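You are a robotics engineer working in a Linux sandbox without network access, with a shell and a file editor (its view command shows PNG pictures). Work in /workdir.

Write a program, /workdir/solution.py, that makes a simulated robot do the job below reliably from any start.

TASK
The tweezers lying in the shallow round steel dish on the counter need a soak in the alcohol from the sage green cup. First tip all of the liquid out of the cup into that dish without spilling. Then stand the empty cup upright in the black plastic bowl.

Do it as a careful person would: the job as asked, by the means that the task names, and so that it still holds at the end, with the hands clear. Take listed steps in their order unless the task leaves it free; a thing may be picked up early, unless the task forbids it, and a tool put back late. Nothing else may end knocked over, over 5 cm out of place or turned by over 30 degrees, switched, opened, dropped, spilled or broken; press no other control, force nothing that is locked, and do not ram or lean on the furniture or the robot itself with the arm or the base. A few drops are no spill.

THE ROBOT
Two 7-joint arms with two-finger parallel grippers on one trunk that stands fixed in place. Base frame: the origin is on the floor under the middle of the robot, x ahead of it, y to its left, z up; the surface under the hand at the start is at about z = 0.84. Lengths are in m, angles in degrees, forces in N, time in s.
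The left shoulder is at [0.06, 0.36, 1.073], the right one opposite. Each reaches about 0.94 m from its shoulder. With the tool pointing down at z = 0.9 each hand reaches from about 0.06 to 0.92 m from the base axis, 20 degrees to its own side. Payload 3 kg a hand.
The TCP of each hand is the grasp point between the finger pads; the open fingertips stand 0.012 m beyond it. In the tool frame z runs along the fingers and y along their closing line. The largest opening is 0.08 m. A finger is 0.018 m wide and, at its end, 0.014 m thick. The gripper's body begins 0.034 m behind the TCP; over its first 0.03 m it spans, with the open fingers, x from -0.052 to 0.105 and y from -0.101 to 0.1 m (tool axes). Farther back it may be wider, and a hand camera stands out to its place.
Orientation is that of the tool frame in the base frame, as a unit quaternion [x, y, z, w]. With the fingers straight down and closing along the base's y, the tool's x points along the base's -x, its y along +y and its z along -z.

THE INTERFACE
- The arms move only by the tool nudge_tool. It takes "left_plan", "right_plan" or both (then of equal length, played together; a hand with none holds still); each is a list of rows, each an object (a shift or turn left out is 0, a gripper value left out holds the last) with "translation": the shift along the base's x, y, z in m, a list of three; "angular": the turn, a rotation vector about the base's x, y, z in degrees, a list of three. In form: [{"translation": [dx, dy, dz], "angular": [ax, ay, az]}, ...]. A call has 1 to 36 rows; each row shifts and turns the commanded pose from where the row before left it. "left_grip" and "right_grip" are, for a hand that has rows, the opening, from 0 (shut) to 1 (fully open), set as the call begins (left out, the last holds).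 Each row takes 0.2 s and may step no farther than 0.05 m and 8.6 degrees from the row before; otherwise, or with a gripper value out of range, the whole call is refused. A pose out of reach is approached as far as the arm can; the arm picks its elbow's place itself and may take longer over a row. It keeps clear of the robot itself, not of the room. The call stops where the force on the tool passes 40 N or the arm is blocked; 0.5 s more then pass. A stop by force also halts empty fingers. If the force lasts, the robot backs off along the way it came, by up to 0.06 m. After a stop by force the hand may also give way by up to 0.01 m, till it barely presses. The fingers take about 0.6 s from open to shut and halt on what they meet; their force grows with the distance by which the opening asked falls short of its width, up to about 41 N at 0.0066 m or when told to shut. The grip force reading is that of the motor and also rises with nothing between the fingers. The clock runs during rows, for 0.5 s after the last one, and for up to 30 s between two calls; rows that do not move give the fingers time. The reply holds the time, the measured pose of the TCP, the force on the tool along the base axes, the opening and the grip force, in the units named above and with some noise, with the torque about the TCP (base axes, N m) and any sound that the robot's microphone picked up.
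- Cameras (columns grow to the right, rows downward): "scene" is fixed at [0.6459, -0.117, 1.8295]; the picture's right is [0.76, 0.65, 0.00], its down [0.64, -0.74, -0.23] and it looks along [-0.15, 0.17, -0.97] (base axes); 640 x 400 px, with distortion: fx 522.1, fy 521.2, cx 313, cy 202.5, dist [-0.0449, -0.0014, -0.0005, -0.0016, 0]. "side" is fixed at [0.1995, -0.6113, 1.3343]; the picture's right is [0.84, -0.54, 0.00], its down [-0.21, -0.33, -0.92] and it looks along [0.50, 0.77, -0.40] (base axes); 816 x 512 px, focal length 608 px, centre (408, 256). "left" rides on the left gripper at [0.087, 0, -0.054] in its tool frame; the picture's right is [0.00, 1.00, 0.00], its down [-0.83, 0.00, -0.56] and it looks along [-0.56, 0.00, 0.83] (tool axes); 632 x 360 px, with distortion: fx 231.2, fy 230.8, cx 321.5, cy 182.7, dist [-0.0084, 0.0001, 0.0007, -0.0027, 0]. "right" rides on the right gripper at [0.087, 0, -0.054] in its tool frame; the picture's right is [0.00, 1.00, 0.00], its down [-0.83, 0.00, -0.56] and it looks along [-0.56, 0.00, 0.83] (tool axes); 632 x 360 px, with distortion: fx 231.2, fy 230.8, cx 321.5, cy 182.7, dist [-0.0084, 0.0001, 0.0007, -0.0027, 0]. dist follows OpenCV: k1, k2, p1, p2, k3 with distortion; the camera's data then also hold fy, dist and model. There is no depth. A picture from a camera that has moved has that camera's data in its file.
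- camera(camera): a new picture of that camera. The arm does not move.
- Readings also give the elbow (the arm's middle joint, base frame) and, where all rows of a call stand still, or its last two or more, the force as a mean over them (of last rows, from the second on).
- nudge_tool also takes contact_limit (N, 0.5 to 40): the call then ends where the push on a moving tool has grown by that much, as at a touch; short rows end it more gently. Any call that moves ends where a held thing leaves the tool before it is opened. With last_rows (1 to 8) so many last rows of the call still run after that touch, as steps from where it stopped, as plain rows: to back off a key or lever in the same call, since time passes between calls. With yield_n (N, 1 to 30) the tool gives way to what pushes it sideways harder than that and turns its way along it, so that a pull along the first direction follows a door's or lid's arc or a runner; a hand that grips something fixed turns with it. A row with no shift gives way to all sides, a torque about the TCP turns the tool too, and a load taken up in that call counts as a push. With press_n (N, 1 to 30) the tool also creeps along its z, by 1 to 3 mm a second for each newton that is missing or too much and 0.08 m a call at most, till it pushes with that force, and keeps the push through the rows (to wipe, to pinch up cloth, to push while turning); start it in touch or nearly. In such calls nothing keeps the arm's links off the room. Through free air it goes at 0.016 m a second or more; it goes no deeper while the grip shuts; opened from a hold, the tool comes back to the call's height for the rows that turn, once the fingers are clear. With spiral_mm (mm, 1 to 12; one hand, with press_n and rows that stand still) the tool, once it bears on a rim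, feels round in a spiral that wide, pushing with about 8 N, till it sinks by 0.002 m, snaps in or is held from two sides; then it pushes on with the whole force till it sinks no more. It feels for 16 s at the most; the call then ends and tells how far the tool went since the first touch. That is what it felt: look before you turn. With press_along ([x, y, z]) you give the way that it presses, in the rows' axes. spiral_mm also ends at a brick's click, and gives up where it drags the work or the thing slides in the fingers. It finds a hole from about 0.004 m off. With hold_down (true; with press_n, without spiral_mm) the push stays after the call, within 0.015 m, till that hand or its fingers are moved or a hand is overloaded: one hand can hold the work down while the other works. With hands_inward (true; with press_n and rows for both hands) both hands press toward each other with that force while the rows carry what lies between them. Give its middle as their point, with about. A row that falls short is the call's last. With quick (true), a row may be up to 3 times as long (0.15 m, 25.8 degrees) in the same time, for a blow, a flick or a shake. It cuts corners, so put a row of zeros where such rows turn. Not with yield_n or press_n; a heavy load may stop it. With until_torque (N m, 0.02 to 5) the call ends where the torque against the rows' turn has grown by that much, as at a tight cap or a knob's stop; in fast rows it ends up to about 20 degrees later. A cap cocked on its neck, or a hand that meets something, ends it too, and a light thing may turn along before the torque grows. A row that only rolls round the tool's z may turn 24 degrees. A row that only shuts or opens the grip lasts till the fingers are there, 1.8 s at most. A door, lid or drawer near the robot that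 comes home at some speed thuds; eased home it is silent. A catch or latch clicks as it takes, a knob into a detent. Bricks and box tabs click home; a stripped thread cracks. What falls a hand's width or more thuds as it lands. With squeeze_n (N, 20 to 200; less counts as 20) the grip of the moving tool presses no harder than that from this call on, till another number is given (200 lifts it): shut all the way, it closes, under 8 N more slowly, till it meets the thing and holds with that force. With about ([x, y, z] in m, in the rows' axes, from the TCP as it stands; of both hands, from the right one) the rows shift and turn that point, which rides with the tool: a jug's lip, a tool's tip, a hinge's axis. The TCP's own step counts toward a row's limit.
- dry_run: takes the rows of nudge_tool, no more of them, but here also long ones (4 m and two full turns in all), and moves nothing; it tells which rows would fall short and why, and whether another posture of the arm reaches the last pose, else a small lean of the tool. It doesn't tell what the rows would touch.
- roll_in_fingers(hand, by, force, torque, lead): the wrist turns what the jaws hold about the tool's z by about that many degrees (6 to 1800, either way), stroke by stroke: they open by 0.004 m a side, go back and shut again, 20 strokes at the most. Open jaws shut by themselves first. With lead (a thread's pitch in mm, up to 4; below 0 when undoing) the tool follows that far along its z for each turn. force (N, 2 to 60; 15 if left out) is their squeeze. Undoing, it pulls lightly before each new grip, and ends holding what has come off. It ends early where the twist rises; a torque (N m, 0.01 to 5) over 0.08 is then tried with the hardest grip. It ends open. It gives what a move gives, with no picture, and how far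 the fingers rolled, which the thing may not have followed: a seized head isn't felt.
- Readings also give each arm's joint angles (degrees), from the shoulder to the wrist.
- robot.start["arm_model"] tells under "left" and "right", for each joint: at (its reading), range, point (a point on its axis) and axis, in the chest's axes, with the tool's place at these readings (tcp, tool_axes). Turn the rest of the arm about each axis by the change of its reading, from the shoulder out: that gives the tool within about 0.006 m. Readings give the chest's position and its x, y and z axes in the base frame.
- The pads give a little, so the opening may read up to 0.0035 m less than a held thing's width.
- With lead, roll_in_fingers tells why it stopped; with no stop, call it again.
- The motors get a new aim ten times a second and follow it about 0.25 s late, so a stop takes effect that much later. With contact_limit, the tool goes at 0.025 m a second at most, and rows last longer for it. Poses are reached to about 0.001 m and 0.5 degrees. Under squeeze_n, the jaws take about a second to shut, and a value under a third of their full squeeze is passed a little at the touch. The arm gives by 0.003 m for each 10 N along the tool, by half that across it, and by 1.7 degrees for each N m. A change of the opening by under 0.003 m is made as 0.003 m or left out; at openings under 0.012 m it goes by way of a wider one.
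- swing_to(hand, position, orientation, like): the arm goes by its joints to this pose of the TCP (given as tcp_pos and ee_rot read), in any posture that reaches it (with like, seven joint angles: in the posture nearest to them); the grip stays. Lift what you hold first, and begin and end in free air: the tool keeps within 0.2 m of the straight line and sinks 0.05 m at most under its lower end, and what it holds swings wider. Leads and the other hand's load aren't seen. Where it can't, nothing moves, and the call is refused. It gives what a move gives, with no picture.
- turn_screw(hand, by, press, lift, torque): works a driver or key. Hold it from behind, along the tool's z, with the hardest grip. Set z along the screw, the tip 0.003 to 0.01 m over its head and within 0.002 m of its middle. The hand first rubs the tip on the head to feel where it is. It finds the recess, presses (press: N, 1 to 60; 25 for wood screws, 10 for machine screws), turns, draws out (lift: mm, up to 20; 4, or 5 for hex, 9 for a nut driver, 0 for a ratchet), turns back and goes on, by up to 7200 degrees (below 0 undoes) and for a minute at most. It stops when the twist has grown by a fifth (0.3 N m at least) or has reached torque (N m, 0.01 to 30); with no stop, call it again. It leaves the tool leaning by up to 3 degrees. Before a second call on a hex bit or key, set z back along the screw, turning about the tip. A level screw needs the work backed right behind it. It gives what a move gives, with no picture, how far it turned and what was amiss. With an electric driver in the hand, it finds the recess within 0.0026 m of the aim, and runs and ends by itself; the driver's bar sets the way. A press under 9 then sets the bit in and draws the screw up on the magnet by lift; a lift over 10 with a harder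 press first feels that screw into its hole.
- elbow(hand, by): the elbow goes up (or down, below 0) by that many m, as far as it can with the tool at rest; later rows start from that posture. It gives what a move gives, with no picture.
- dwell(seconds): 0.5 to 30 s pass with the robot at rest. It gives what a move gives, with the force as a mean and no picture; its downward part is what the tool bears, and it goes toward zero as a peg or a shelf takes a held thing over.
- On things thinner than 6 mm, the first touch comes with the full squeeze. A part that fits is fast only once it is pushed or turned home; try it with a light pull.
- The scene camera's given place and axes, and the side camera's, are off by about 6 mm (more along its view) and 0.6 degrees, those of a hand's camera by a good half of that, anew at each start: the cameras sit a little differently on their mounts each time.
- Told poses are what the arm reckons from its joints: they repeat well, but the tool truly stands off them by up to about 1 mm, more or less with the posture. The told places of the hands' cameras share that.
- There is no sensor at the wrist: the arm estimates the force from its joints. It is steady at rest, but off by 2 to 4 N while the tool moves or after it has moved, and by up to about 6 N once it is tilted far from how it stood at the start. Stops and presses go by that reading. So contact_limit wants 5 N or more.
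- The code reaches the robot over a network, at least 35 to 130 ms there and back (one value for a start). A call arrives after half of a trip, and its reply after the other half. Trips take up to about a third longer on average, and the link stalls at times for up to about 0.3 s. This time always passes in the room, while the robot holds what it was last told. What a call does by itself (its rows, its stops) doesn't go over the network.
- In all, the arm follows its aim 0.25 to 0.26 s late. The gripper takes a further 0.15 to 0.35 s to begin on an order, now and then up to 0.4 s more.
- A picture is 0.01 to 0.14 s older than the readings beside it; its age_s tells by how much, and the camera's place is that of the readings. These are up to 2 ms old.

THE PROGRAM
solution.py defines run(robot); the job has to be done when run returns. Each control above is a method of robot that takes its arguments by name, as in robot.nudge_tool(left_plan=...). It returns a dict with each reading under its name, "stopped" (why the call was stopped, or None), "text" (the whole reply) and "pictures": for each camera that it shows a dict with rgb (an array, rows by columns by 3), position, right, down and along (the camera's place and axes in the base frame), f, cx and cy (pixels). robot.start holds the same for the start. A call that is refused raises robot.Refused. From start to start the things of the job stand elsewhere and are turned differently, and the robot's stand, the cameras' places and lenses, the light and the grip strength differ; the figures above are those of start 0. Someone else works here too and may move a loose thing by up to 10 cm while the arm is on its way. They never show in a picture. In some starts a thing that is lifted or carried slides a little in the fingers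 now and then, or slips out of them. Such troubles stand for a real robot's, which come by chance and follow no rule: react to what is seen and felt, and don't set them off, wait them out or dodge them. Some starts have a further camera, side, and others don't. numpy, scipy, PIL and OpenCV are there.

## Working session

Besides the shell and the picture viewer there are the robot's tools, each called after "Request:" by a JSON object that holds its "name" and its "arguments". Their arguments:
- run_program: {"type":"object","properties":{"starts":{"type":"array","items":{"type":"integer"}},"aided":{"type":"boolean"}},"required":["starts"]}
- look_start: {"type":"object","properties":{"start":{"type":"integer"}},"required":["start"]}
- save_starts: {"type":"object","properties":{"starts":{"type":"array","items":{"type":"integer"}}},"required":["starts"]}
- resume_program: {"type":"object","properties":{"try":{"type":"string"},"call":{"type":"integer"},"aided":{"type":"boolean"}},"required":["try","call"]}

Start 0 reads:
time: 0.0
left_tcp_pos: [0.6039, 0.2686, 1.2379]
left_ee_rot: [0.0, 1.0, 0.0, 0.0]
left_wrist_force: [0.0, 0.0, 0.0]
left_wrist_torque: [0.0, 0.0, 0.0]
left_finger_gap: 0.08
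left_grasp_force: 0.1
left_joint angles: [3.8, -1.4, 5.6, 95.7, 0.1, 85.8, 9.4]
left_elbow: [0.1329, 0.3469, 1.3911]
right_tcp_pos: [0.6082, -0.2773, 1.2061]
right_ee_rot: [0.0, 1.0, 0.0, 0.0]
right_wrist_force: [0.0, 0.0, 0.0]
right_wrist_torque: [0.0, 0.0, 0.0]
right_finger_gap: 0.08
right_grasp_force: 0.1
right_joint angles: [5.3, -1.5, 3.2, 100.4, 0.1, 81.1, 8.5]
right_elbow: [0.1331, -0.349, 1.3909]
chest position: [-0.0001, 0.0001, 1.073]
chest axes: [[1.0, 0.0, 0.0], [0.0, 1.0, 0.0], [0.0, 0.0, 1.0]]
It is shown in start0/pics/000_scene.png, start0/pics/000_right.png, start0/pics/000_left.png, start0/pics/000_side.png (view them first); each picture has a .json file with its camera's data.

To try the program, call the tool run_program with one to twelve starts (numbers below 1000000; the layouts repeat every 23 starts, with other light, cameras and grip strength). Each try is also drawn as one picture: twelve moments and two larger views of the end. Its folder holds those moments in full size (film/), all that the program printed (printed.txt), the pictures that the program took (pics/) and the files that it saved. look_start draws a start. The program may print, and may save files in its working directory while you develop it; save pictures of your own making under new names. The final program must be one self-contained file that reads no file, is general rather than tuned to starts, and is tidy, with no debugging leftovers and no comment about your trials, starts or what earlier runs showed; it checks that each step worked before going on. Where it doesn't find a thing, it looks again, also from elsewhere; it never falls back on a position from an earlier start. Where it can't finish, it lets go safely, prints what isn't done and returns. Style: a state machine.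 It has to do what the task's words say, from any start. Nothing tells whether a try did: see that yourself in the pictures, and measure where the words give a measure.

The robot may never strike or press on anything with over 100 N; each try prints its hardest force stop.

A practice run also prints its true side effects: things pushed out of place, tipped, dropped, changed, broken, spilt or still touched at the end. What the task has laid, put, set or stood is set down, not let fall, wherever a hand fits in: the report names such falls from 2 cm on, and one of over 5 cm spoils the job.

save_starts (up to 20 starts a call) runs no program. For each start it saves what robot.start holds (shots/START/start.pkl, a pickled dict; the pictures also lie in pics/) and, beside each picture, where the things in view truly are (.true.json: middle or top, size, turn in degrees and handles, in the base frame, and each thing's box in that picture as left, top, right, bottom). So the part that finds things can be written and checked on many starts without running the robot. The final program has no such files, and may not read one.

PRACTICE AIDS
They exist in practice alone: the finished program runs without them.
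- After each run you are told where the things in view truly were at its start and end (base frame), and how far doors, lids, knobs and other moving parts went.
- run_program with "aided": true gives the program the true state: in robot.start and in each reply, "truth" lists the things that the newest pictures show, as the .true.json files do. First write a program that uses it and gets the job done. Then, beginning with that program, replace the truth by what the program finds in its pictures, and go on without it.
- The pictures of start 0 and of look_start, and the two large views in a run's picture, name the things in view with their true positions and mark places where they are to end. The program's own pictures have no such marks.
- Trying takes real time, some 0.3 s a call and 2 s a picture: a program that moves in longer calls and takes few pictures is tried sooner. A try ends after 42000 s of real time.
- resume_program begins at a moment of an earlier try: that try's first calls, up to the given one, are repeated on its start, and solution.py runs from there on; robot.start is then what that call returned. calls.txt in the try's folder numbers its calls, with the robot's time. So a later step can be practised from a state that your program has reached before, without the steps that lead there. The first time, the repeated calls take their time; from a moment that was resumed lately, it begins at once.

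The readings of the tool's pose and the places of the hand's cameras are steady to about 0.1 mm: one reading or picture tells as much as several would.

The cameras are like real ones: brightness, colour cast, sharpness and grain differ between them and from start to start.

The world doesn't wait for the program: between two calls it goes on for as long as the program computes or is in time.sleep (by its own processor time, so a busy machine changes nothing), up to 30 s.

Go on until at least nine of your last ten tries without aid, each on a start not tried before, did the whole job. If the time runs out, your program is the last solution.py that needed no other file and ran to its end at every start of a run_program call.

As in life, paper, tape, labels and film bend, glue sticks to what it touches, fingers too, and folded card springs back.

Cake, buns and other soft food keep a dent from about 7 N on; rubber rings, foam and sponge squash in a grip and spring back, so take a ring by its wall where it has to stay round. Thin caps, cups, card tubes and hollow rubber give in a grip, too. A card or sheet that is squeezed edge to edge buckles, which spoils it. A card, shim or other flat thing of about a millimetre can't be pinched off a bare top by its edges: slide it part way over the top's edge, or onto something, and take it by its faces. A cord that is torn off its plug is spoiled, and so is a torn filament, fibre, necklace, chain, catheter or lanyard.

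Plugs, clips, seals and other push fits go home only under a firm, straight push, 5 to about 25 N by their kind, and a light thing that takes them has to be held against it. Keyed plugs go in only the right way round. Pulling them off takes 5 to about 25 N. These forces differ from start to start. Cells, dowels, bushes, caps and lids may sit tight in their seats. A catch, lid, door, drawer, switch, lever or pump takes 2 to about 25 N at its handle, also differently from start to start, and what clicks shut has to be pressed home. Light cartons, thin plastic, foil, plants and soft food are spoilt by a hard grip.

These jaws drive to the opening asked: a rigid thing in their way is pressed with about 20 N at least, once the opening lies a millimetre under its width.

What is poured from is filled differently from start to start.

```bash
cd /workdir; ls -laR . | head -60; cat start0/pics/*.json; nproc; python3 -V
```

```text
.:
total 16
drwxr-xr-x  4 agent agent 4096 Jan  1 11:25 .
drwxr-xr-x 22 root  root  4096 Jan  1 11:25 ..
drwxr-xr-x  2 agent agent 4096 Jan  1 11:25 pics
drwxr-xr-x  3 agent agent 4096 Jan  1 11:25 start0

./pics:
total 8
drwxr-xr-x 2 agent agent 4096 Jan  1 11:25 .
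drwxr-xr-x 4 agent agent 4096 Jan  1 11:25 ..

./start0:
total 12
drwxr-xr-x 3 agent agent 4096 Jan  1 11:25 .
drwxr-xr-x 4 agent agent 4096 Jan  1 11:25 ..
drwxr-xr-x 2 agent agent 4096 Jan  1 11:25 pics

./start0/pics:
total 1592
drwxr-xr-x 2 agent agent   4096 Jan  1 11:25 .
drwxr-xr-x 3 agent agent   4096 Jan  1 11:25 ..
-rw-r--r-- 1 agent agent    274 Jan  1  1970 000_left.json
-rw-r--r-- 1 agent agent 288146 Jan  1  1970 000_left.png
-rw-r--r-- 1 agent agent    276 Jan  1  1970 000_right.json
-rw-r--r-- 1 agent agent 318813 Jan  1  1970 000_right.png
-rw-r--r-- 1 agent agent    277 Jan  1  1970 000_scene.json
-rw-r--r-- 1 agent agent 362272 Jan  1  1970 000_scene.png
-rw-r--r-- 1 agent agent    199 Jan  1  1970 000_side.json
-rw-r--r-- 1 agent agent 630358 Jan  1  1970 000_side.png
{"position": [0.5173, 0.268, 1.2912], "right": [0.0014, 1.0, 0.0005], "down": [0.8273, -0.0015, 0.5618], "along": [0.5618, -0.0003, -0.8273], "f": 231.2, "cx": 321.5, "cy": 182.7, "fy": 230.8, "dist": [-0.0084, 0.0001, 0.0007, -0.0027, 0], "model": "radial", "age_s": 0.023}{"position": [0.5221, -0.2774, 1.2594], "right": [0.0016, 1.0, 0.0009], "down": [0.8272, -0.0018, 0.5619], "along": [0.5619, -0.0002, -0.8272], "f": 231.2, "cx": 321.5, "cy": 182.7, "fy": 230.8, "dist": [-0.0084, 0.0001, 0.0007, -0.0027, 0], "model": "radial", "age_s": 0.046}{"position": [0.6459, -0.117, 1.8295], "right": [0.756, 0.6546, 0.0], "down": [0.6375, -0.7362, -0.2273], "along": [-0.1488, 0.1718, -0.9738], "f": 522.1, "cx": 313.0, "cy": 202.5, "fy": 521.2, "dist": [-0.0449, -0.0014, -0.0005, -0.0016, 0], "model": "radial", "age_s": 0.034}{"position": [0.1995, -0.6113, 1.3343], "right": [0.8405, -0.5418, 0.0], "down": [-0.2147, -0.3331, -0.9181], "along": [0.4974, 0.7717, -0.3962], "f": 608.5, "cx": 408.0, "cy":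 256.0, "age_s": 0.025}2
Python 3.13.15
```

View /workdir/start0/pics/000_scene.png

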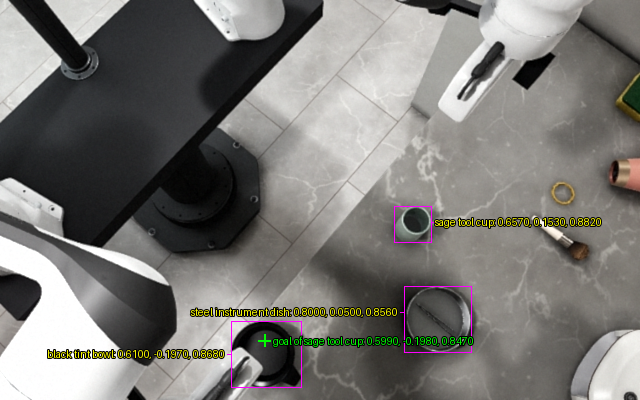

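View /workdir/start0/pics/000_side.png

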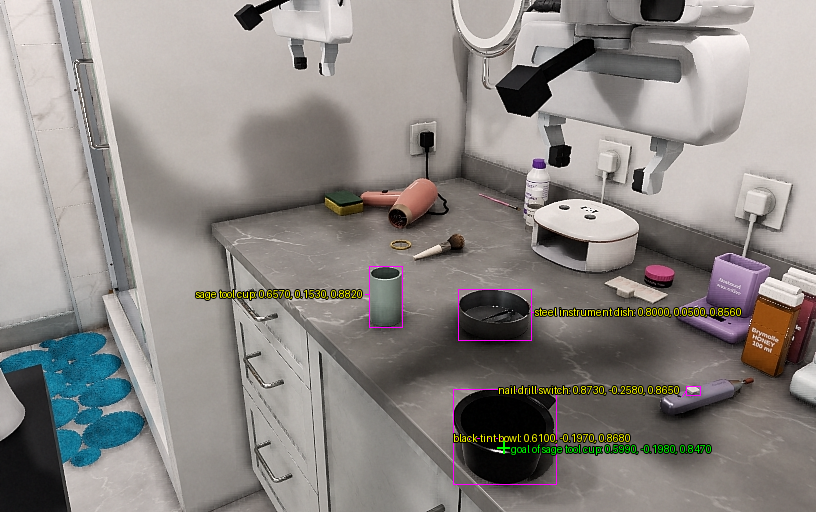

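View /workdir/start0/pics/000_left.png

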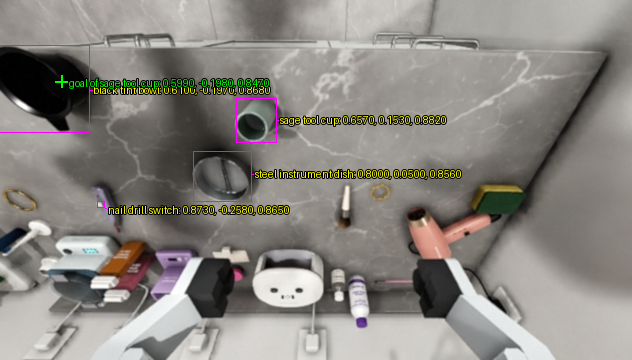

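View /workdir/start0/pics/000_right.png

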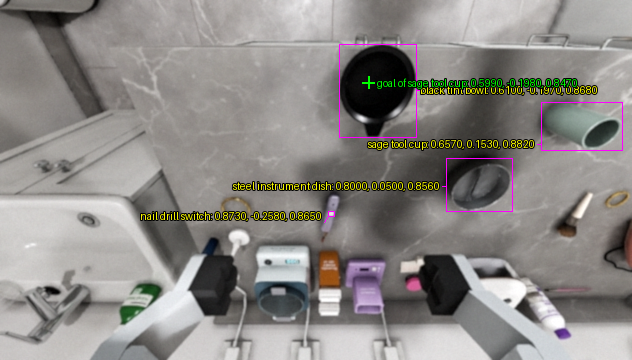

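Request:
{"name": "save_starts", "arguments": {"starts": [0,1,2,3,4,5,6,7,8,9,10,11]}}

```text
shots/0: start.pkl, pics/000_scene.true.json, pics/000_right.true.json, pics/000_left.true.json, pics/000_side.true.json
shots/1: start.pkl, pics/000_scene.true.json, pics/000_right.true.json, pics/000_left.true.json, pics/000_side.true.json
shots/2: start.pkl, pics/000_scene.true.json, pics/000_right.true.json, pics/000_left.true.json, pics/000_side.true.json
shots/3: start.pkl, pics/000_scene.true.json, pics/000_right.true.json, pics/000_left.true.json, pics/000_side.true.json
shots/4: start.pkl, pics/000_scene.true.json, pics/000_right.true.json, pics/000_left.true.json, pics/000_side.true.json
shots/5: start.pkl, pics/000_scene.true.json, pics/000_right.true.json, pics/000_left.true.json, pics/000_side.true.json
shots/6: start.pkl, pics/000_scene.true.json, pics/000_right.true.json, pics/000_left.true.json, pics/000_side.true.json
shots/7: start.pkl, pics/000_scene.true.json, pics/000_right.true.json, pics/000_left.true.json, pics/000_side.true.json
shots/8: start.pkl, pics/000_scene.true.json, pics/000_right.true.json, pics/000_left.true.json, pics/000_side.true.json
shots/9: start.pkl, pics/000_scene.true.json, pics/000_right.true.json, pics/000_left.true.json, pics/000_side.true.json
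shots/10: start.pkl, pics/000_scene.true.json, pics/000_right.true.json, pics/000_left.true.json, pics/000_side.true.json
shots/11: start.pkl, pics/000_scene.true.json, pics/000_right.true.json, pics/000_left.true.json, pics/000_side.true.json
```

```bash
cd /workdir; ls shots/*/pics | head -40; cat shots/0/pics/000_side.true.json; echo; python3 -c "
import pickle
d=pickle.load(open('shots/0/start.pkl','rb'))
for k,v in d.items():
    if k=='pictures':
        for c,p in v.items(): print(c,{a:(b if a!='rgb' else b.shape) for a,b in p.items()})
    else: print(k,v)
"; pip list 2>/dev/null
```

```text
shots/0/pics:
000_left.json
000_left.png
000_left.true.json
000_right.json
000_right.png
000_right.true.json
000_scene.json
000_scene.png
000_scene.true.json
000_side.json
000_side.png
000_side.true.json

shots/1/pics:
000_left.json
000_left.png
000_left.true.json
000_right.json
000_right.png
000_right.true.json
000_scene.json
000_scene.png
000_scene.true.json
000_side.json
000_side.png
000_side.true.json

shots/10/pics:
000_left.json
000_left.png
000_left.true.json
000_right.json
000_right.png
000_right.true.json
000_scene.json
000_scene.png
000_scene.true.json
000_side.json
000_side.png
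{"time_s": 0.0, "things": [{"name": "sage tool cup", "centre": [0.657, 0.153, 0.882], "size": [0.052, 0.052, 0.085], "yaw": 169.0, "tilt": 0, "foot_top_z": [0.84, 0.925], "box": [369, 266, 402, 327]}, {"name": "steel instrument dish", "centre": [0.8, 0.05, 0.856], "size": [0.116, 0.113, 0.032], "yaw": 0.0, "tilt": 0, "foot_top_z": [0.84, 0.872], "box": [458, 289, 531, 340]}, {"name": "black tint bowl", "centre": [0.61, -0.197, 0.868], "size": [0.134, 0.109, 0.057], "yaw": 3.0, "tilt": 0, "foot_top_z": [0.84, 0.897], "box": [453, 389, 556, 484]}, {"name": "nail drill switch", "centre": [0.873, -0.258, 0.865], "handles": [[0.873, -0.258, 0.865]], "moves": "slides", "axis": [0.98, -0.17, 0.0], "now": 0.0, "shut_open": [0.0, 0.012], "box": [686, 386, 700, 395]}]}
stopped None
text time: 0.0
left_tcp_pos: [0.6039, 0.2686, 1.2379]
left_ee_rot: [0.0, 1.0, 0.0, 0.0]
left_wrist_force: [0.0, 0.0, 0.0]
left_wrist_torque: [0.0, 0.0, 0.0]
left_finger_gap: 0.08
left_grasp_force: 0.1
left_joint angles: [3.8, -1.4, 5.6, 95.7, 0.1, 85.8, 9.4]
left_elbow: [0.1329, 0.3469, 1.3911]
right_tcp_pos: [0.6082, -0.2773, 1.2061]
right_ee_rot: [0.0, 1.0, 0.0, 0.0]
right_wrist_force: [0.0, 0.0, 0.0]
right_wrist_torque: [0.0, 0.0, 0.0]
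right_finger_gap: 0.08
right_grasp_force: 0.1
right_joint angles: [5.3, -1.5, 3.2, 100.4, 0.1, 81.1, 8.5]
right_elbow: [0.1331, -0.349, 1.3909]
chest position: [-0.0001, 0.0001, 1.073]
chest axes: [[1.0, 0.0, 0.0], [0.0, 1.0, 0.0], [0.0, 0.0, 1.0]]
time 0.0
left_tcp_pos [0.6039, 0.2686, 1.2379]
left_ee_rot [0.0, 1.0, 0.0, 0.0]
left_wrist_force [0.0, 0.0, 0.0]
left_wrist_torque [0.0, 0.0, 0.0]
left_finger_gap 0.08
left_grasp_force 0.1
left_joint angles [3.8, -1.4, 5.6, 95.7, 0.1, 85.8, 9.4]
left_elbow [0.1329, 0.3469, 1.3911]
right_tcp_pos [0.6082, -0.2773, 1.2061]
right_ee_rot [0.0, 1.0, 0.0, 0.0]
right_wrist_force [0.0, 0.0, 0.0]
right_wrist_torque [0.0, 0.0, 0.0]
right_finger_gap 0.08
right_grasp_force 0.1
right_joint angles [5.3, -1.5, 3.2, 100.4, 0.1, 81.1, 8.5]
right_elbow [0.1331, -0.349, 1.3909]
chest position [-0.0001, 0.0001, 1.073]
chest axes [[1.0, 0.0, 0.0], [0.0, 1.0, 0.0], [0.0, 0.0, 1.0]]
scene {'position': array([ 0.6459, -0.117 ,  1.8295]), 'right': array([0.756 , 0.6546, 0.    ]), 'down': array([ 0.6375, -0.7362, -0.2273]), 'along': array([-0.1488,  0.1718, -0.9738]), 'f': 522.1, 'cx': 313.0, 'cy': 202.5, 'fy': 521.2, 'dist': array([-0.0449, -0.0014, -0.0005, -0.0016,  0.    ]), 'model': 'radial', 'age_s': 0.034, 'rgb': (400, 640, 3)}
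right {'position': array([ 0.5221, -0.2774,  1.2594]), 'right': array([1.6e-03, 1.0e+00, 9.0e-04]), 'down': array([ 0.8272, -0.0018,  0.5619]), 'along': array([ 5.619e-01, -2.000e-04, -8.272e-01]), 'f': 231.2, 'cx': 321.5, 'cy': 182.7, 'fy': 230.8, 'dist': array([-0.0084,  0.0001,  0.0007, -0.0027,  0.    ]), 'model': 'radial', 'age_s': 0.046, 'rgb': (360, 632, 3)}
left {'position': array([0.5173, 0.268 , 1.2912]), 'right': array([1.4e-03, 1.0e+00, 5.0e-04]), 'down': array([ 0.8273, -0.0015,  0.5618]), 'along': array([ 5.618e-01, -3.000e-04, -8.273e-01]), 'f': 231.2, 'cx': 321.5, 'cy': 182.7, 'fy': 230.8, 'dist': array([-0.0084,  0.0001,  0.0007, -0.0027,  0.    ]), 'model': 'radial', 'age_s': 0.023, 'rgb': (360, 632, 3)}
side {'position': array([ 0.1995, -0.6113,  1.3343]), 'right': array([ 0.8405, -0.5418,  0.    ]), 'down': array([-0.2147, -0.3331, -0.9181]), 'along': array([ 0.4974,  0.7717, -0.3962]), 'f': 608.5, 'cx': 408.0, 'cy': 256.0, 'age_s': 0.025, 'rgb': (512, 816, 3)}
arm_model {'left': {'at': [3.84, -1.44, 5.59, 95.68, 0.15, 85.78, 9.41], 'range': [[-164.0, 164.0], [-99.0, 99.0], [-164.0, 164.0], [6.0, 174.0], [-164.0, 164.0], [-33.0, 179.0], [-209.0, 119.0]], 'point': [[0.06, 0.36, 0.0], [0.06, 0.36, 0.0], [0.0521, 0.3605, 0.3159], [0.1334, 0.347, 0.318], [0.5172, 0.2831, 0.3718], [0.5172, 0.2831, 0.3718], [0.604, 0.2687, 0.2648]], 'axis': [[0.0, 0.0, -1.0], [0.067, 0.9978, 0.0], [0.0251, -0.0017, -0.9997], [0.1639, 0.9865, 0.0024], [-0.9838, 0.1633, 0.074], [0.1637, 0.9865, -0.0002], [0.0004, 0.0001, 1.0]], 'slides': [False, False, False, False, False, False, False], 'tcp': [0.6039, 0.2687, 0.1648], 'tool_axes': [[-1.0, 0.0002, 0.0004], [0.0002, 1.0, -0.0001], [-0.0004, -0.0001, -1.0]]}, 'right': {'at': [5.28, -1.49, 3.25, 100.41, 0.1, 81.09, 8.53], 'range':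 [[-164.0, 164.0], [-99.0, 99.0], [-164.0, 164.0], [6.0, 174.0], [-164.0, 164.0], [-33.0, 179.0], [-209.0, 119.0]], 'point': [[0.06, -0.36, 0.0], [0.06, -0.36, 0.0], [0.0518, -0.3608, 0.3159], [0.1334, -0.3485, 0.318], [0.5212, -0.2903, 0.34], [0.5212, -0.2903, 0.34], [0.6082, -0.2773, 0.233]], 'axis': [[0.0, 0.0, 1.0], [-0.0921, 0.9958, 0.0], [-0.0259, -0.0024, 0.9997], [-0.1483, 0.9889, -0.0015], [0.977, 0.1463, -0.155], [-0.148, 0.989, 0.0002], [-0.0001, 0.0002, -1.0]], 'slides': [False, False, False, False, False, False, False], 'tcp': [0.6082, -0.2773, 0.133], 'tool_axes': [[-1.0, 0.0003, 0.0001], [0.0003, 1.0, 0.0002], [-0.0001, 0.0002, -1.0]]}}
```

Request:
{"name": "save_starts", "arguments": {"starts": [12,13,14,15,16,17,18,19,20,21,22,23,24,25,26,27,28,29,30,31]}}

```text
shots/12: start.pkl, pics/000_scene.true.json, pics/000_right.true.json, pics/000_left.true.json, pics/000_side.true.json
shots/13: start.pkl, pics/000_scene.true.json, pics/000_right.true.json, pics/000_left.true.json, pics/000_side.true.json
shots/14: start.pkl, pics/000_scene.true.json, pics/000_right.true.json, pics/000_left.true.json, pics/000_side.true.json
shots/15: start.pkl, pics/000_scene.true.json, pics/000_right.true.json, pics/000_left.true.json, pics/000_side.true.json
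shots/16: start.pkl, pics/000_scene.true.json, pics/000_right.true.json, pics/000_left.true.json, pics/000_side.true.json
shots/17: start.pkl, pics/000_scene.true.json, pics/000_right.true.json, pics/000_left.true.json, pics/000_side.true.json
shots/18: start.pkl, pics/000_scene.true.json, pics/000_right.true.json, pics/000_left.true.json, pics/000_side.true.json
shots/19: start.pkl, pics/000_scene.true.json, pics/000_right.true.json, pics/000_left.true.json, pics/000_side.true.json
shots/20: start.pkl, pics/000_scene.true.json, pics/000_right.true.json, pics/000_left.true.json, pics/000_side.true.json
shots/21: start.pkl, pics/000_scene.true.json, pics/000_right.true.json, pics/000_left.true.json, pics/000_side.true.json
shots/22: start.pkl, pics/000_scene.true.json, pics/000_right.true.json, pics/000_left.true.json, pics/000_side.true.json
shots/23: start.pkl, pics/000_scene.true.json, pics/000_right.true.json, pics/000_left.true.json, pics/000_side.true.json
shots/24: start.pkl, pics/000_scene.true.json, pics/000_right.true.json, pics/000_left.true.json, pics/000_side.true.json
shots/25: start.pkl, pics/000_scene.true.json, pics/000_right.true.json, pics/000_left.true.json, pics/000_side.true.json
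shots/26: start.pkl, pics/000_scene.true.json, pics/000_right.true.json, pics/000_left.true.json, pics/000_side.true.json
shots/27: start.pkl, pics/000_scene.true.json, pics/000_right.true.json, pics/000_left.true.json, pics/000_side.true.json
shots/28: start.pkl, pics/000_scene.true.json, pics/000_right.true.json, pics/000_left.true.json, pics/000_side.true.json
shots/29: start.pkl, pics/000_scene.true.json, pics/000_right.true.json, pics/000_left.true.json, pics/000_side.true.json
shots/30: start.pkl, pics/000_scene.true.json, pics/000_right.true.json, pics/000_left.true.json, pics/000_side.true.json
shots/31: start.pkl, pics/000_scene.true.json, pics/000_right.true.json, pics/000_left.true.json, pics/000_side.true.json
```

```bash
cd /workdir; mkdir -p dev; cat > dev/tab.py <<'E'
import json,pickle,glob,os,numpy as np
for s in sorted(int(x) for x in os.listdir('shots')):
    T={}
    for f in glob.glob(f'shots/{s}/pics/*.true.json'):
        for t in json.load(open(f))['things']: T[t['name']]=t
    d=pickle.load(open(f'shots/{s}/start.pkl','rb'))
    print(s,list(d['pictures']),d['left_tcp_pos'],d['right_tcp_pos'],d['chest position'],d['pictures']['scene']['position'], d['pictures']['left']['f'], d['pictures']['left']['rgb'].shape)
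    for n,t in T.items():
        if 'size' in t: print('    ',n,t['centre'],t['size'],t['yaw'],t['foot_top_z'])
E
python3 dev/tab.py; python3 -c "import cv2,scipy,numpy;print(cv2.__version__,scipy.__version__,numpy.__version__)"; python3 -c "import matplotlib" ; python3 -c "import torch"; python3 -c "import sklearn"; free -g
```

```text
0 ['scene', 'right', 'left', 'side'] [0.6039, 0.2686, 1.2379] [0.6082, -0.2773, 1.2061] [-0.0001, 0.0001, 1.073] [ 0.6459 -0.117   1.8295] 231.2 (360, 632, 3)
     sage tool cup [0.657, 0.153, 0.882] [0.052, 0.052, 0.085] 169.0 [0.84, 0.925]
     steel instrument dish [0.8, 0.05, 0.856] [0.116, 0.113, 0.032] 0.0 [0.84, 0.872]
     black tint bowl [0.61, -0.197, 0.868] [0.134, 0.109, 0.057] 3.0 [0.84, 0.897]
1 ['scene', 'right', 'left', 'side'] [0.6227, 0.2364, 1.1512] [0.6228, -0.1778, 1.1838] [-0.0001, 0.0001, 1.073] [0.5759 0.0423 1.9095] 231.2 (360, 632, 3)
     sage tool cup [0.972, 0.181, 0.882] [0.052, 0.052, 0.085] 148.0 [0.84, 0.925]
     steel instrument dish [0.8, 0.05, 0.856] [0.116, 0.113, 0.032] 0.0 [0.84, 0.872]
     black tint bowl [0.607, -0.164, 0.868] [0.134, 0.109, 0.057] 100.0 [0.84, 0.897]
     steel tweezers [0.8, 0.048, 0.848] [0.088, 0.005, 0.008] 0.0 [0.844, 0.852]
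     yellow hair tie [0.85, 0.41, 0.842] [0.049, 0.049, 0.007] 0.0 [0.839, 0.846]
     big kabuki brush [0.892, 0.328, 0.853] [0.038, 0.038, 0.125] -90.0 [0.823, 0.883]
     cordless nail drill [0.905, -0.264, 0.851] [0.024, 0.156, 0.022] -100.0 [0.84, 0.862]
2 ['scene', 'right', 'left', 'side'] [0.623, 0.2117, 1.1612] [0.522, -0.2614, 1.1989] [0.0002, 0.0, 1.073] [ 0.6408 -0.0944  1.836 ] 231.2 (360, 632, 3)
     sage tool cup [0.667, 0.039, 0.882] [0.052, 0.052, 0.085] 146.0 [0.84, 0.925]
     steel instrument dish [0.85, 0.05, 0.856] [0.116, 0.113, 0.032] 0.0 [0.84, 0.872]
     black tint bowl [0.751, -0.16, 0.868] [0.134, 0.109, 0.057] 31.0 [0.84, 0.897]
     steel tweezers [0.85, 0.048, 0.848] [0.088, 0.005, 0.008] 0.0 [0.844, 0.852]
3 ['scene', 'right', 'left', 'side'] [0.5279, 0.3004, 1.2346] [0.5765, -0.2345, 1.1955] [0.0001, -0.0, 1.0729] [0.7478 0.0553 1.8545] 231.2 (360, 632, 3)
     sage tool cup [0.695, 0.173, 0.882] [0.052, 0.052, 0.085] -76.0 [0.84, 0.925]
     steel instrument dish [0.85, 0.05, 0.856] [0.116, 0.113, 0.032] 0.0 [0.84, 0.872]
     black tint bowl [0.715, -0.154, 0.868] [0.134, 0.109, 0.057] -57.0 [0.84, 0.897]
4 ['scene', 'right', 'left', 'side'] [0.5538, 0.2009, 1.2064] [0.58, -0.2571, 1.1479] [-0.0001, -0.0, 1.073] [ 0.7791 -0.096   1.8306] 231.2 (360, 632, 3)
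     sage tool cup [0.638, 0.082, 0.882] [0.052, 0.052, 0.085] -1.0 [0.84, 0.925]
     steel instrument dish [0.8, 0.0, 0.856] [0.116, 0.113, 0.032] 0.0 [0.84, 0.872]
     black tint bowl [0.623, -0.295, 0.868] [0.134, 0.109, 0.057] 142.0 [0.84, 0.897]
     cordless nail drill [0.905, -0.314, 0.851] [0.024, 0.156, 0.022] -100.0 [0.84, 0.862]
     steel tweezers [0.8, -0.002, 0.848] [0.088, 0.005, 0.008] 0.0 [0.844, 0.852]
5 ['scene', 'right', 'left', 'side'] [0.5393, 0.3112, 1.1563] [0.5503, -0.1289, 1.164] [0.0001, -0.0002, 1.0728] [ 0.7059 -0.0318  1.8006] 231.2 (360, 632, 3)
     sage tool cup [0.675, 0.198, 0.882] [0.052, 0.052, 0.085] -58.0 [0.84, 0.925]
     steel instrument dish [0.8, 0.1, 0.856] [0.116, 0.113, 0.032] 0.0 [0.84, 0.872]
     black tint bowl [0.626, -0.008, 0.868] [0.134, 0.109, 0.057] -63.0 [0.84, 0.897]
6 ['scene', 'right', 'left', 'side'] [0.5498, 0.2673, 1.205] [0.5455, -0.2572, 1.1705] [-0.0, -0.0, 1.073] [0.7491 0.0968 1.8152] 231.2 (360, 632, 3)
     sage tool cup [0.836, 0.124, 0.882] [0.052, 0.052, 0.085] 66.0 [0.84, 0.925]
     steel instrument dish [0.8, 0.0, 0.856] [0.116, 0.113, 0.032] 0.0 [0.84, 0.872]
     black tint bowl [0.605, -0.15, 0.868] [0.134, 0.109, 0.057] -81.0 [0.84, 0.897]
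7 ['scene', 'right', 'left', 'side'] [0.5267, 0.2933, 1.2277] [0.4951, -0.1778, 1.2068] [-0.0001, -0.0, 1.0729] [0.9735 0.2376 1.7862] 231.2 (360, 632, 3)
     sage tool cup [0.938, 0.221, 0.882] [0.052, 0.052, 0.085] -91.0 [0.84, 0.925]
     steel instrument dish [0.85, 0.05, 0.856] [0.116, 0.113, 0.032] 0.0 [0.84, 0.872]
     black tint bowl [0.708, -0.105, 0.868] [0.134, 0.109, 0.057] 118.0 [0.84, 0.897]
8 ['scene', 'right', 'left', 'side'] [0.5097, 0.1655, 1.1802] [0.5033, -0.2051, 1.199] [0.0, 0.0001, 1.0728] [ 0.8252 -0.0575  1.9031] 231.2 (360, 632, 3)
     sage tool cup [0.933, 0.197, 0.882] [0.052, 0.052, 0.085] 155.0 [0.84, 0.925]
     steel instrument dish [0.8, 0.05, 0.856] [0.116, 0.113, 0.032] 0.0 [0.84, 0.872]
     black tint bowl [0.697, -0.254, 0.868] [0.134, 0.109, 0.057] -74.0 [0.84, 0.897]
9 ['scene', 'right', 'left', 'side'] [0.5815, 0.2158, 1.2102] [0.4291, -0.2829, 1.1592] [0.0001, 0.0001, 1.073] [0.4644 0.0237 1.8207] 231.2 (360, 632, 3)
     sage tool cup [0.605, -0.006, 0.882] [0.052, 0.052, 0.085] -167.0 [0.84, 0.925]
     steel instrument dish [0.8, 0.0, 0.856] [0.116, 0.113, 0.032] 0.0 [0.84, 0.872]
     black tint bowl [0.639, -0.262, 0.868] [0.134, 0.109, 0.057] -68.0 [0.84, 0.897]
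10 ['scene', 'right', 'left', 'side'] [0.5415, 0.3128, 1.148] [0.6141, -0.1551, 1.2185] [0.0, 0.0001, 1.073] [0.2506 0.153  2.1193] 231.2 (360, 632, 3)
     sage tool cup [0.717, 0.219, 0.882] [0.052, 0.052, 0.085] 68.0 [0.84, 0.925]
     steel instrument dish [0.8, 0.05, 0.856] [0.116, 0.113, 0.032] 0.0 [0.84, 0.872]
     black tint bowl [0.606, -0.118, 0.868] [0.134, 0.109, 0.057] -80.0 [0.84, 0.897]
     yellow hair tie [0.85, 0.41, 0.842] [0.049, 0.049, 0.007] 0.0 [0.839, 0.846]
11 ['scene', 'right', 'left', 'side'] [0.5037, 0.2177, 1.1889] [0.5009, -0.177, 1.1584] [-0.0, -0.0001, 1.0728] [0.5192 0.3456 1.8104] 231.2 (360, 632, 3)
     sage tool cup [0.72, 0.336, 0.882] [0.052, 0.052, 0.085] 143.0 [0.84, 0.925]
     steel instrument dish [0.8, 0.05, 0.856] [0.116, 0.113, 0.032] 0.0 [0.84, 0.872]
     black tint bowl [0.675, -0.216, 0.868] [0.134, 0.109, 0.057] -148.0 [0.84, 0.897]
12 ['scene', 'right', 'left', 'side'] [0.5188, 0.3388, 1.184] [0.5548, -0.1697, 1.2495] [-0.0, 0.0, 1.0731] [0.3119 0.0992 1.7635] 231.2 (360, 632, 3)
     sage tool cup [0.654, 0.225, 0.882] [0.052, 0.052, 0.085] 69.0 [0.84, 0.925]
     steel instrument dish [0.8, 0.1, 0.856] [0.116, 0.113, 0.032] 0.0 [0.84, 0.872]
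     black tint bowl [0.628, 0.075, 0.868] [0.134, 0.109, 0.057] -58.0 [0.84, 0.897]
13 ['scene', 'right', 'left', 'side'] [0.6439, 0.2368, 1.218] [0.5561, -0.278, 1.1648] [-0.0, 0.0, 1.0731] [0.8041 0.1655 1.7872] 231.2 (360, 632, 3)
     sage tool cup [0.66, 0.054, 0.882] [0.052, 0.052, 0.085] -45.0 [0.84, 0.925]
     steel instrument dish [0.8, 0.05, 0.856] [0.116, 0.113, 0.032] 0.0 [0.84, 0.872]
     black tint bowl [0.635, -0.234, 0.868] [0.134, 0.109, 0.057] 136.0 [0.84, 0.897]
     steel tweezers [0.8, 0.048, 0.848] [0.088, 0.005, 0.008] 0.0 [0.844, 0.852]
14 ['scene', 'right', 'left', 'side'] [0.5533, 0.2723, 1.1843] [0.6286, -0.0956, 1.2009] [0.0001, 0.0001, 1.0729] [0.7726 0.2064 1.7846] 231.2 (360, 632, 3)
     sage tool cup [0.681, 0.246, 0.882] [0.052, 0.052, 0.085] -73.0 [0.84, 0.925]
     steel instrument dish [0.8, 0.1, 0.856] [0.116, 0.113, 0.032] 0.0 [0.84, 0.872]
     black tint bowl [0.641, -0.013, 0.868] [0.134, 0.109, 0.057] 105.0 [0.84, 0.897]
     steel tweezers [0.8, 0.098, 0.848] [0.088, 0.005, 0.008] 0.0 [0.844, 0.852]
15 ['scene', 'right', 'left', 'side'] [0.5085, 0.2524, 1.1964] [0.537, -0.1651, 1.2309] [0.0001, -0.0001, 1.073] [ 0.8854 -0.046   1.8219] 231.2 (360, 632, 3)
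     sage tool cup [0.859, 0.163, 0.882] [0.052, 0.052, 0.085] 50.0 [0.84, 0.925]
     steel instrument dish [0.8, 0.05, 0.856] [0.116, 0.113, 0.032] 0.0 [0.84, 0.872]
     black tint bowl [0.644, -0.208, 0.868] [0.134, 0.109, 0.057] -98.0 [0.84, 0.897]
16 ['scene', 'right', 'left', 'side'] [0.5434, 0.312, 1.2447] [0.644, -0.254, 1.1518] [-0.0, -0.0001, 1.0729] [0.8037 0.1887 1.8726] 231.2 (360, 632, 3)
     sage tool cup [0.588, 0.299, 0.882] [0.052, 0.052, 0.085] 22.0 [0.84, 0.925]
     steel instrument dish [0.8, 0.05, 0.856] [0.116, 0.113, 0.032] 0.0 [0.84, 0.872]
     black tint bowl [0.627, -0.294, 0.868] [0.134, 0.109, 0.057] 85.0 [0.84, 0.897]
     cordless nail drill [0.905, -0.264, 0.851] [0.024, 0.156, 0.022] -100.0 [0.84, 0.862]
17 ['scene', 'right', 'left', 'side'] [0.556, 0.2108, 1.2014] [0.6268, -0.26, 1.2342] [0.0002, 0.0002, 1.073] [0.7898 0.0051 1.8391] 231.2 (360, 632, 3)
     sage tool cup [0.633, 0.121, 0.882] [0.052, 0.052, 0.085] 27.0 [0.84, 0.925]
     steel instrument dish [0.8, 0.05, 0.856] [0.116, 0.113, 0.032] 0.0 [0.84, 0.872]
     black tint bowl [0.715, -0.297, 0.868] [0.134, 0.109, 0.057] -130.0 [0.84, 0.897]
18 ['scene', 'right', 'left', 'side'] [0.5118, 0.1547, 1.1451] [0.6306, -0.2674, 1.1777] [0.0001, 0.0001, 1.0731] [ 0.8086 -0.3552  1.8146] 231.2 (360, 632, 3)
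     sage tool cup [0.79, 0.166, 0.882] [0.052, 0.052, 0.085] 175.0 [0.84, 0.925]
     steel instrument dish [0.8, 0.05, 0.856] [0.116, 0.113, 0.032] 0.0 [0.84, 0.872]
     black tint bowl [0.635, -0.327, 0.868] [0.134, 0.109, 0.057] 2.0 [0.84, 0.897]
     cordless nail drill [0.905, -0.264, 0.851] [0.024, 0.156, 0.022] -100.0 [0.84, 0.862]
     steel tweezers [0.8, 0.048, 0.848] [0.088, 0.005, 0.008] 0.0 [0.844, 0.852]
19 ['scene', 'right', 'left', 'side'] [0.4528, 0.2894, 1.2248] [0.6064, -0.1732, 1.1668] [-0.0001, 0.0, 1.0731] [0.9114 0.0394 1.7829] 231.2 (360, 632, 3)
     sage tool cup [0.631, 0.314, 0.882] [0.052, 0.052, 0.085] -149.0 [0.84, 0.925]
     steel instrument dish [0.8, 0.0, 0.856] [0.116, 0.113, 0.032] 0.0 [0.84, 0.872]
     black tint bowl [0.618, -0.105, 0.868] [0.134, 0.109, 0.057] -22.0 [0.84, 0.897]
     steel tweezers [0.8, -0.002, 0.848] [0.088, 0.005, 0.008] 0.0 [0.844, 0.852]
     cordless nail drill [0.905, -0.314, 0.851] [0.024, 0.156, 0.022] -100.0 [0.84, 0.862]
20 ['scene', 'right', 'left', 'side'] [0.5519, 0.2088, 1.2094] [0.5504, -0.2146, 1.1867] [0.0001, 0.0, 1.0732] [ 0.5643 -0.0703  1.8549] 231.2 (360, 632, 3)
     sage tool cup [0.618, 0.182, 0.882] [0.052, 0.052, 0.085] -23.0 [0.84, 0.925]
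     steel instrument dish [0.8, 0.1, 0.856] [0.116, 0.113, 0.032] 0.0 [0.84, 0.872]
     black tint bowl [0.699, -0.167, 0.868] [0.134, 0.109, 0.057] 60.0 [0.84, 0.897]
21 ['scene', 'right', 'left', 'side'] [0.5038, 0.1336, 1.189] [0.5647, -0.3444, 1.1659] [-0.0, -0.0001, 1.0731] [0.772  0.2034 1.8245] 231.2 (360, 632, 3)
     sage tool cup [0.761, 0.196, 0.882] [0.052, 0.052, 0.085] 128.0 [0.84, 0.925]
     steel instrument dish [0.8, 0.0, 0.856] [0.116, 0.113, 0.032] 0.0 [0.84, 0.872]
     black tint bowl [0.658, -0.342, 0.868] [0.134, 0.109, 0.057] 98.0 [0.84, 0.897]
22 ['scene', 'right', 'left', 'side'] [0.4973, 0.2799, 1.2072] [0.5377, -0.1457, 1.1998] [-0.0, -0.0, 1.073] [0.8671 0.1742 1.7974] 231.2 (360, 632, 3)
     sage tool cup [0.683, 0.324, 0.882] [0.052, 0.052, 0.085] -71.0 [0.84, 0.925]
     steel instrument dish [0.8, 0.05, 0.856] [0.116, 0.113, 0.032] 0.0 [0.84, 0.872]
     black tint bowl [0.67, -0.142, 0.868] [0.134, 0.109, 0.057] -27.0 [0.84, 0.897]
23 ['scene', 'right', 'left', 'side'] [0.4817, 0.2116, 1.1935] [0.5998, -0.3223, 1.1707] [0.0, -0.0, 1.0729] [ 0.6235 -0.1294  1.8552] 231.2 (360, 632, 3)
     sage tool cup [0.657, 0.153, 0.882] [0.052, 0.052, 0.085] 169.0 [0.84, 0.925]
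     steel instrument dish [0.8, 0.05, 0.856] [0.116, 0.113, 0.032] 0.0 [0.84, 0.872]
     black tint bowl [0.61, -0.197, 0.868] [0.134, 0.109, 0.057] 3.0 [0.84, 0.897]
     cordless nail drill [0.905, -0.264, 0.851] [0.024, 0.156, 0.022] -100.0 [0.84, 0.862]
24 ['scene', 'right', 'left', 'side'] [0.6318, 0.2778, 1.1525] [0.601, -0.295, 1.2086] [-0.0, 0.0001, 1.073] [0.9006 0.2616 1.848 ] 231.2 (360, 632, 3)
     sage tool cup [0.972, 0.181, 0.882] [0.052, 0.052, 0.085] 148.0 [0.84, 0.925]
     steel instrument dish [0.8, 0.05, 0.856] [0.116, 0.113, 0.032] 0.0 [0.84, 0.872]
     black tint bowl [0.607, -0.164, 0.868] [0.134, 0.109, 0.057] 100.0 [0.84, 0.897]
     yellow hair tie [0.85, 0.41, 0.842] [0.049, 0.049, 0.007] 0.0 [0.839, 0.846]
     big kabuki brush [0.892, 0.328, 0.853] [0.038, 0.038, 0.125] -90.0 [0.823, 0.883]
     steel tweezers [0.8, 0.048, 0.848] [0.088, 0.005, 0.008] 0.0 [0.844, 0.852]
25 ['scene', 'right', 'left', 'side'] [0.5951, 0.1989, 1.2198] [0.616, -0.2566, 1.2331] [-0.0, -0.0, 1.073] [0.947  0.0581 1.782 ] 231.2 (360, 632, 3)
     sage tool cup [0.667, 0.039, 0.882] [0.052, 0.052, 0.085] 146.0 [0.84, 0.925]
     steel instrument dish [0.85, 0.05, 0.856] [0.116, 0.113, 0.032] 0.0 [0.84, 0.872]
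     black tint bowl [0.751, -0.16, 0.868] [0.134, 0.109, 0.057] 31.0 [0.84, 0.897]
26 ['scene', 'right', 'left', 'side'] [0.4894, 0.1985, 1.1535] [0.4931, -0.2204, 1.1625] [0.0001, -0.0001, 1.0731] [0.4403 0.0381 1.787 ] 231.2 (360, 632, 3)
     sage tool cup [0.695, 0.173, 0.882] [0.052, 0.052, 0.085] -76.0 [0.84, 0.925]
     steel instrument dish [0.85, 0.05, 0.856] [0.116, 0.113, 0.032] 0.0 [0.84, 0.872]
     black tint bowl [0.715, -0.154, 0.868] [0.134, 0.109, 0.057] -57.0 [0.84, 0.897]
27 ['scene', 'right', 'left', 'side'] [0.6463, 0.1406, 1.2078] [0.5499, -0.3147, 1.1651] [-0.0, 0.0001, 1.0731] [ 0.9276 -0.1402  1.7914] 231.2 (360, 632, 3)
     sage tool cup [0.638, 0.082, 0.882] [0.052, 0.052, 0.085] -1.0 [0.84, 0.925]
     steel instrument dish [0.8, 0.0, 0.856] [0.116, 0.113, 0.032] 0.0 [0.84, 0.872]
     black tint bowl [0.623, -0.295, 0.868] [0.134, 0.109, 0.057] 142.0 [0.84, 0.897]
     steel tweezers [0.8, -0.002, 0.848] [0.088, 0.005, 0.008] 0.0 [0.844, 0.852]
28 ['scene', 'right', 'left', 'side'] [0.5101, 0.2482, 1.1849] [0.527, -0.1671, 1.1565] [-0.0001, -0.0, 1.073] [0.7673 0.1371 1.8099] 231.2 (360, 632, 3)
     sage tool cup [0.675, 0.198, 0.882] [0.052, 0.052, 0.085] -58.0 [0.84, 0.925]
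     steel instrument dish [0.8, 0.1, 0.856] [0.116, 0.113, 0.032] 0.0 [0.84, 0.872]
     black tint bowl [0.626, -0.008, 0.868] [0.134, 0.109, 0.057] -63.0 [0.84, 0.897]
29 ['scene', 'right', 'left', 'side'] [0.4822, 0.1839, 1.1731] [0.4739, -0.2331, 1.2516] [-0.0001, -0.0002, 1.0731] [ 0.7656 -0.0705  1.8314] 231.2 (360, 632, 3)
     sage tool cup [0.836, 0.124, 0.882] [0.052, 0.052, 0.085] 66.0 [0.84, 0.925]
     steel instrument dish [0.8, 0.0, 0.856] [0.116, 0.113, 0.032] 0.0 [0.84, 0.872]
     black tint bowl [0.605, -0.15, 0.868] [0.134, 0.109, 0.057] -81.0 [0.84, 0.897]
30 ['scene', 'right', 'left', 'side'] [0.5604, 0.2743, 1.1972] [0.6142, -0.2346, 1.1636] [0.0, 0.0001, 1.073] [0.597  0.3248 1.7963] 231.2 (360, 632, 3)
     sage tool cup [0.938, 0.221, 0.882] [0.052, 0.052, 0.085] -91.0 [0.84, 0.925]
     steel instrument dish [0.85, 0.05, 0.856] [0.116, 0.113, 0.032] 0.0 [0.84, 0.872]
     black tint bowl [0.708, -0.105, 0.868] [0.134, 0.109, 0.057] 118.0 [0.84, 0.897]
31 ['scene', 'right', 'left', 'side'] [0.6087, 0.2226, 1.2496] [0.5026, -0.1884, 1.2098] [0.0001, 0.0, 1.0731] [ 0.7085 -0.1271  1.9037] 231.2 (360, 632, 3)
     sage tool cup [0.933, 0.197, 0.882] [0.052, 0.052, 0.085] 155.0 [0.84, 0.925]
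     steel instrument dish [0.8, 0.05, 0.856] [0.116, 0.113, 0.032] 0.0 [0.84, 0.872]
     black tint bowl [0.697, -0.254, 0.868] [0.134, 0.109, 0.057] -74.0 [0.84, 0.897]
4.12.0 1.16.1 2.3.5
               total        used        free      shared  buff/cache   available
Mem:               3           0           3           0           0           3
Swap:              0           0           0Traceback (most recent call last):
  File "<string>", line 1, in <module>
    import matplotlib
ModuleNotFoundError: No module named 'matplotlib'
Traceback (most recent call last):
  File "<string>", line 1, in <module>
    import torch
ModuleNotFoundError: No module named 'torch'
Traceback (most recent call last):
  File "<string>", line 1, in <module>
    import sklearn
ModuleNotFoundError: No module named 'sklearn'
```

```bash
cd /workdir; cat > dev/mont.py <<'E'
import sys,pickle,numpy as np,cv2
cam=sys.argv[1]; ss=[int(x) for x in sys.argv[3:]]
ims=[]
for s in ss:
    d=pickle.load(open(f'shots/{s}/start.pkl','rb'))
    im=d['pictures'][cam]['rgb'][:,:,::-1].copy()
    cv2.putText(im,str(s),(5,20),0,0.7,(0,255,255),2)
    ims.append(im)
while len(ims)%3: ims.append(ims[0]*0)
M=np.vstack([np.hstack(ims[i:i+3]) for i in range(0,len(ims),3)])
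cv2.imwrite(sys.argv[2],M)
E
python3 dev/mont.py scene dev/m_scene.png 1 2 3 4 5 6 7 8 9 10 11 12; python3 dev/mont.py left dev/m_left.png 1 2 3 4 5 6 7 8 9 10 11 12;  python3 dev/mont.py side dev/m_side.png 1 5 7 12 16 19
```

```text
(no output)
```

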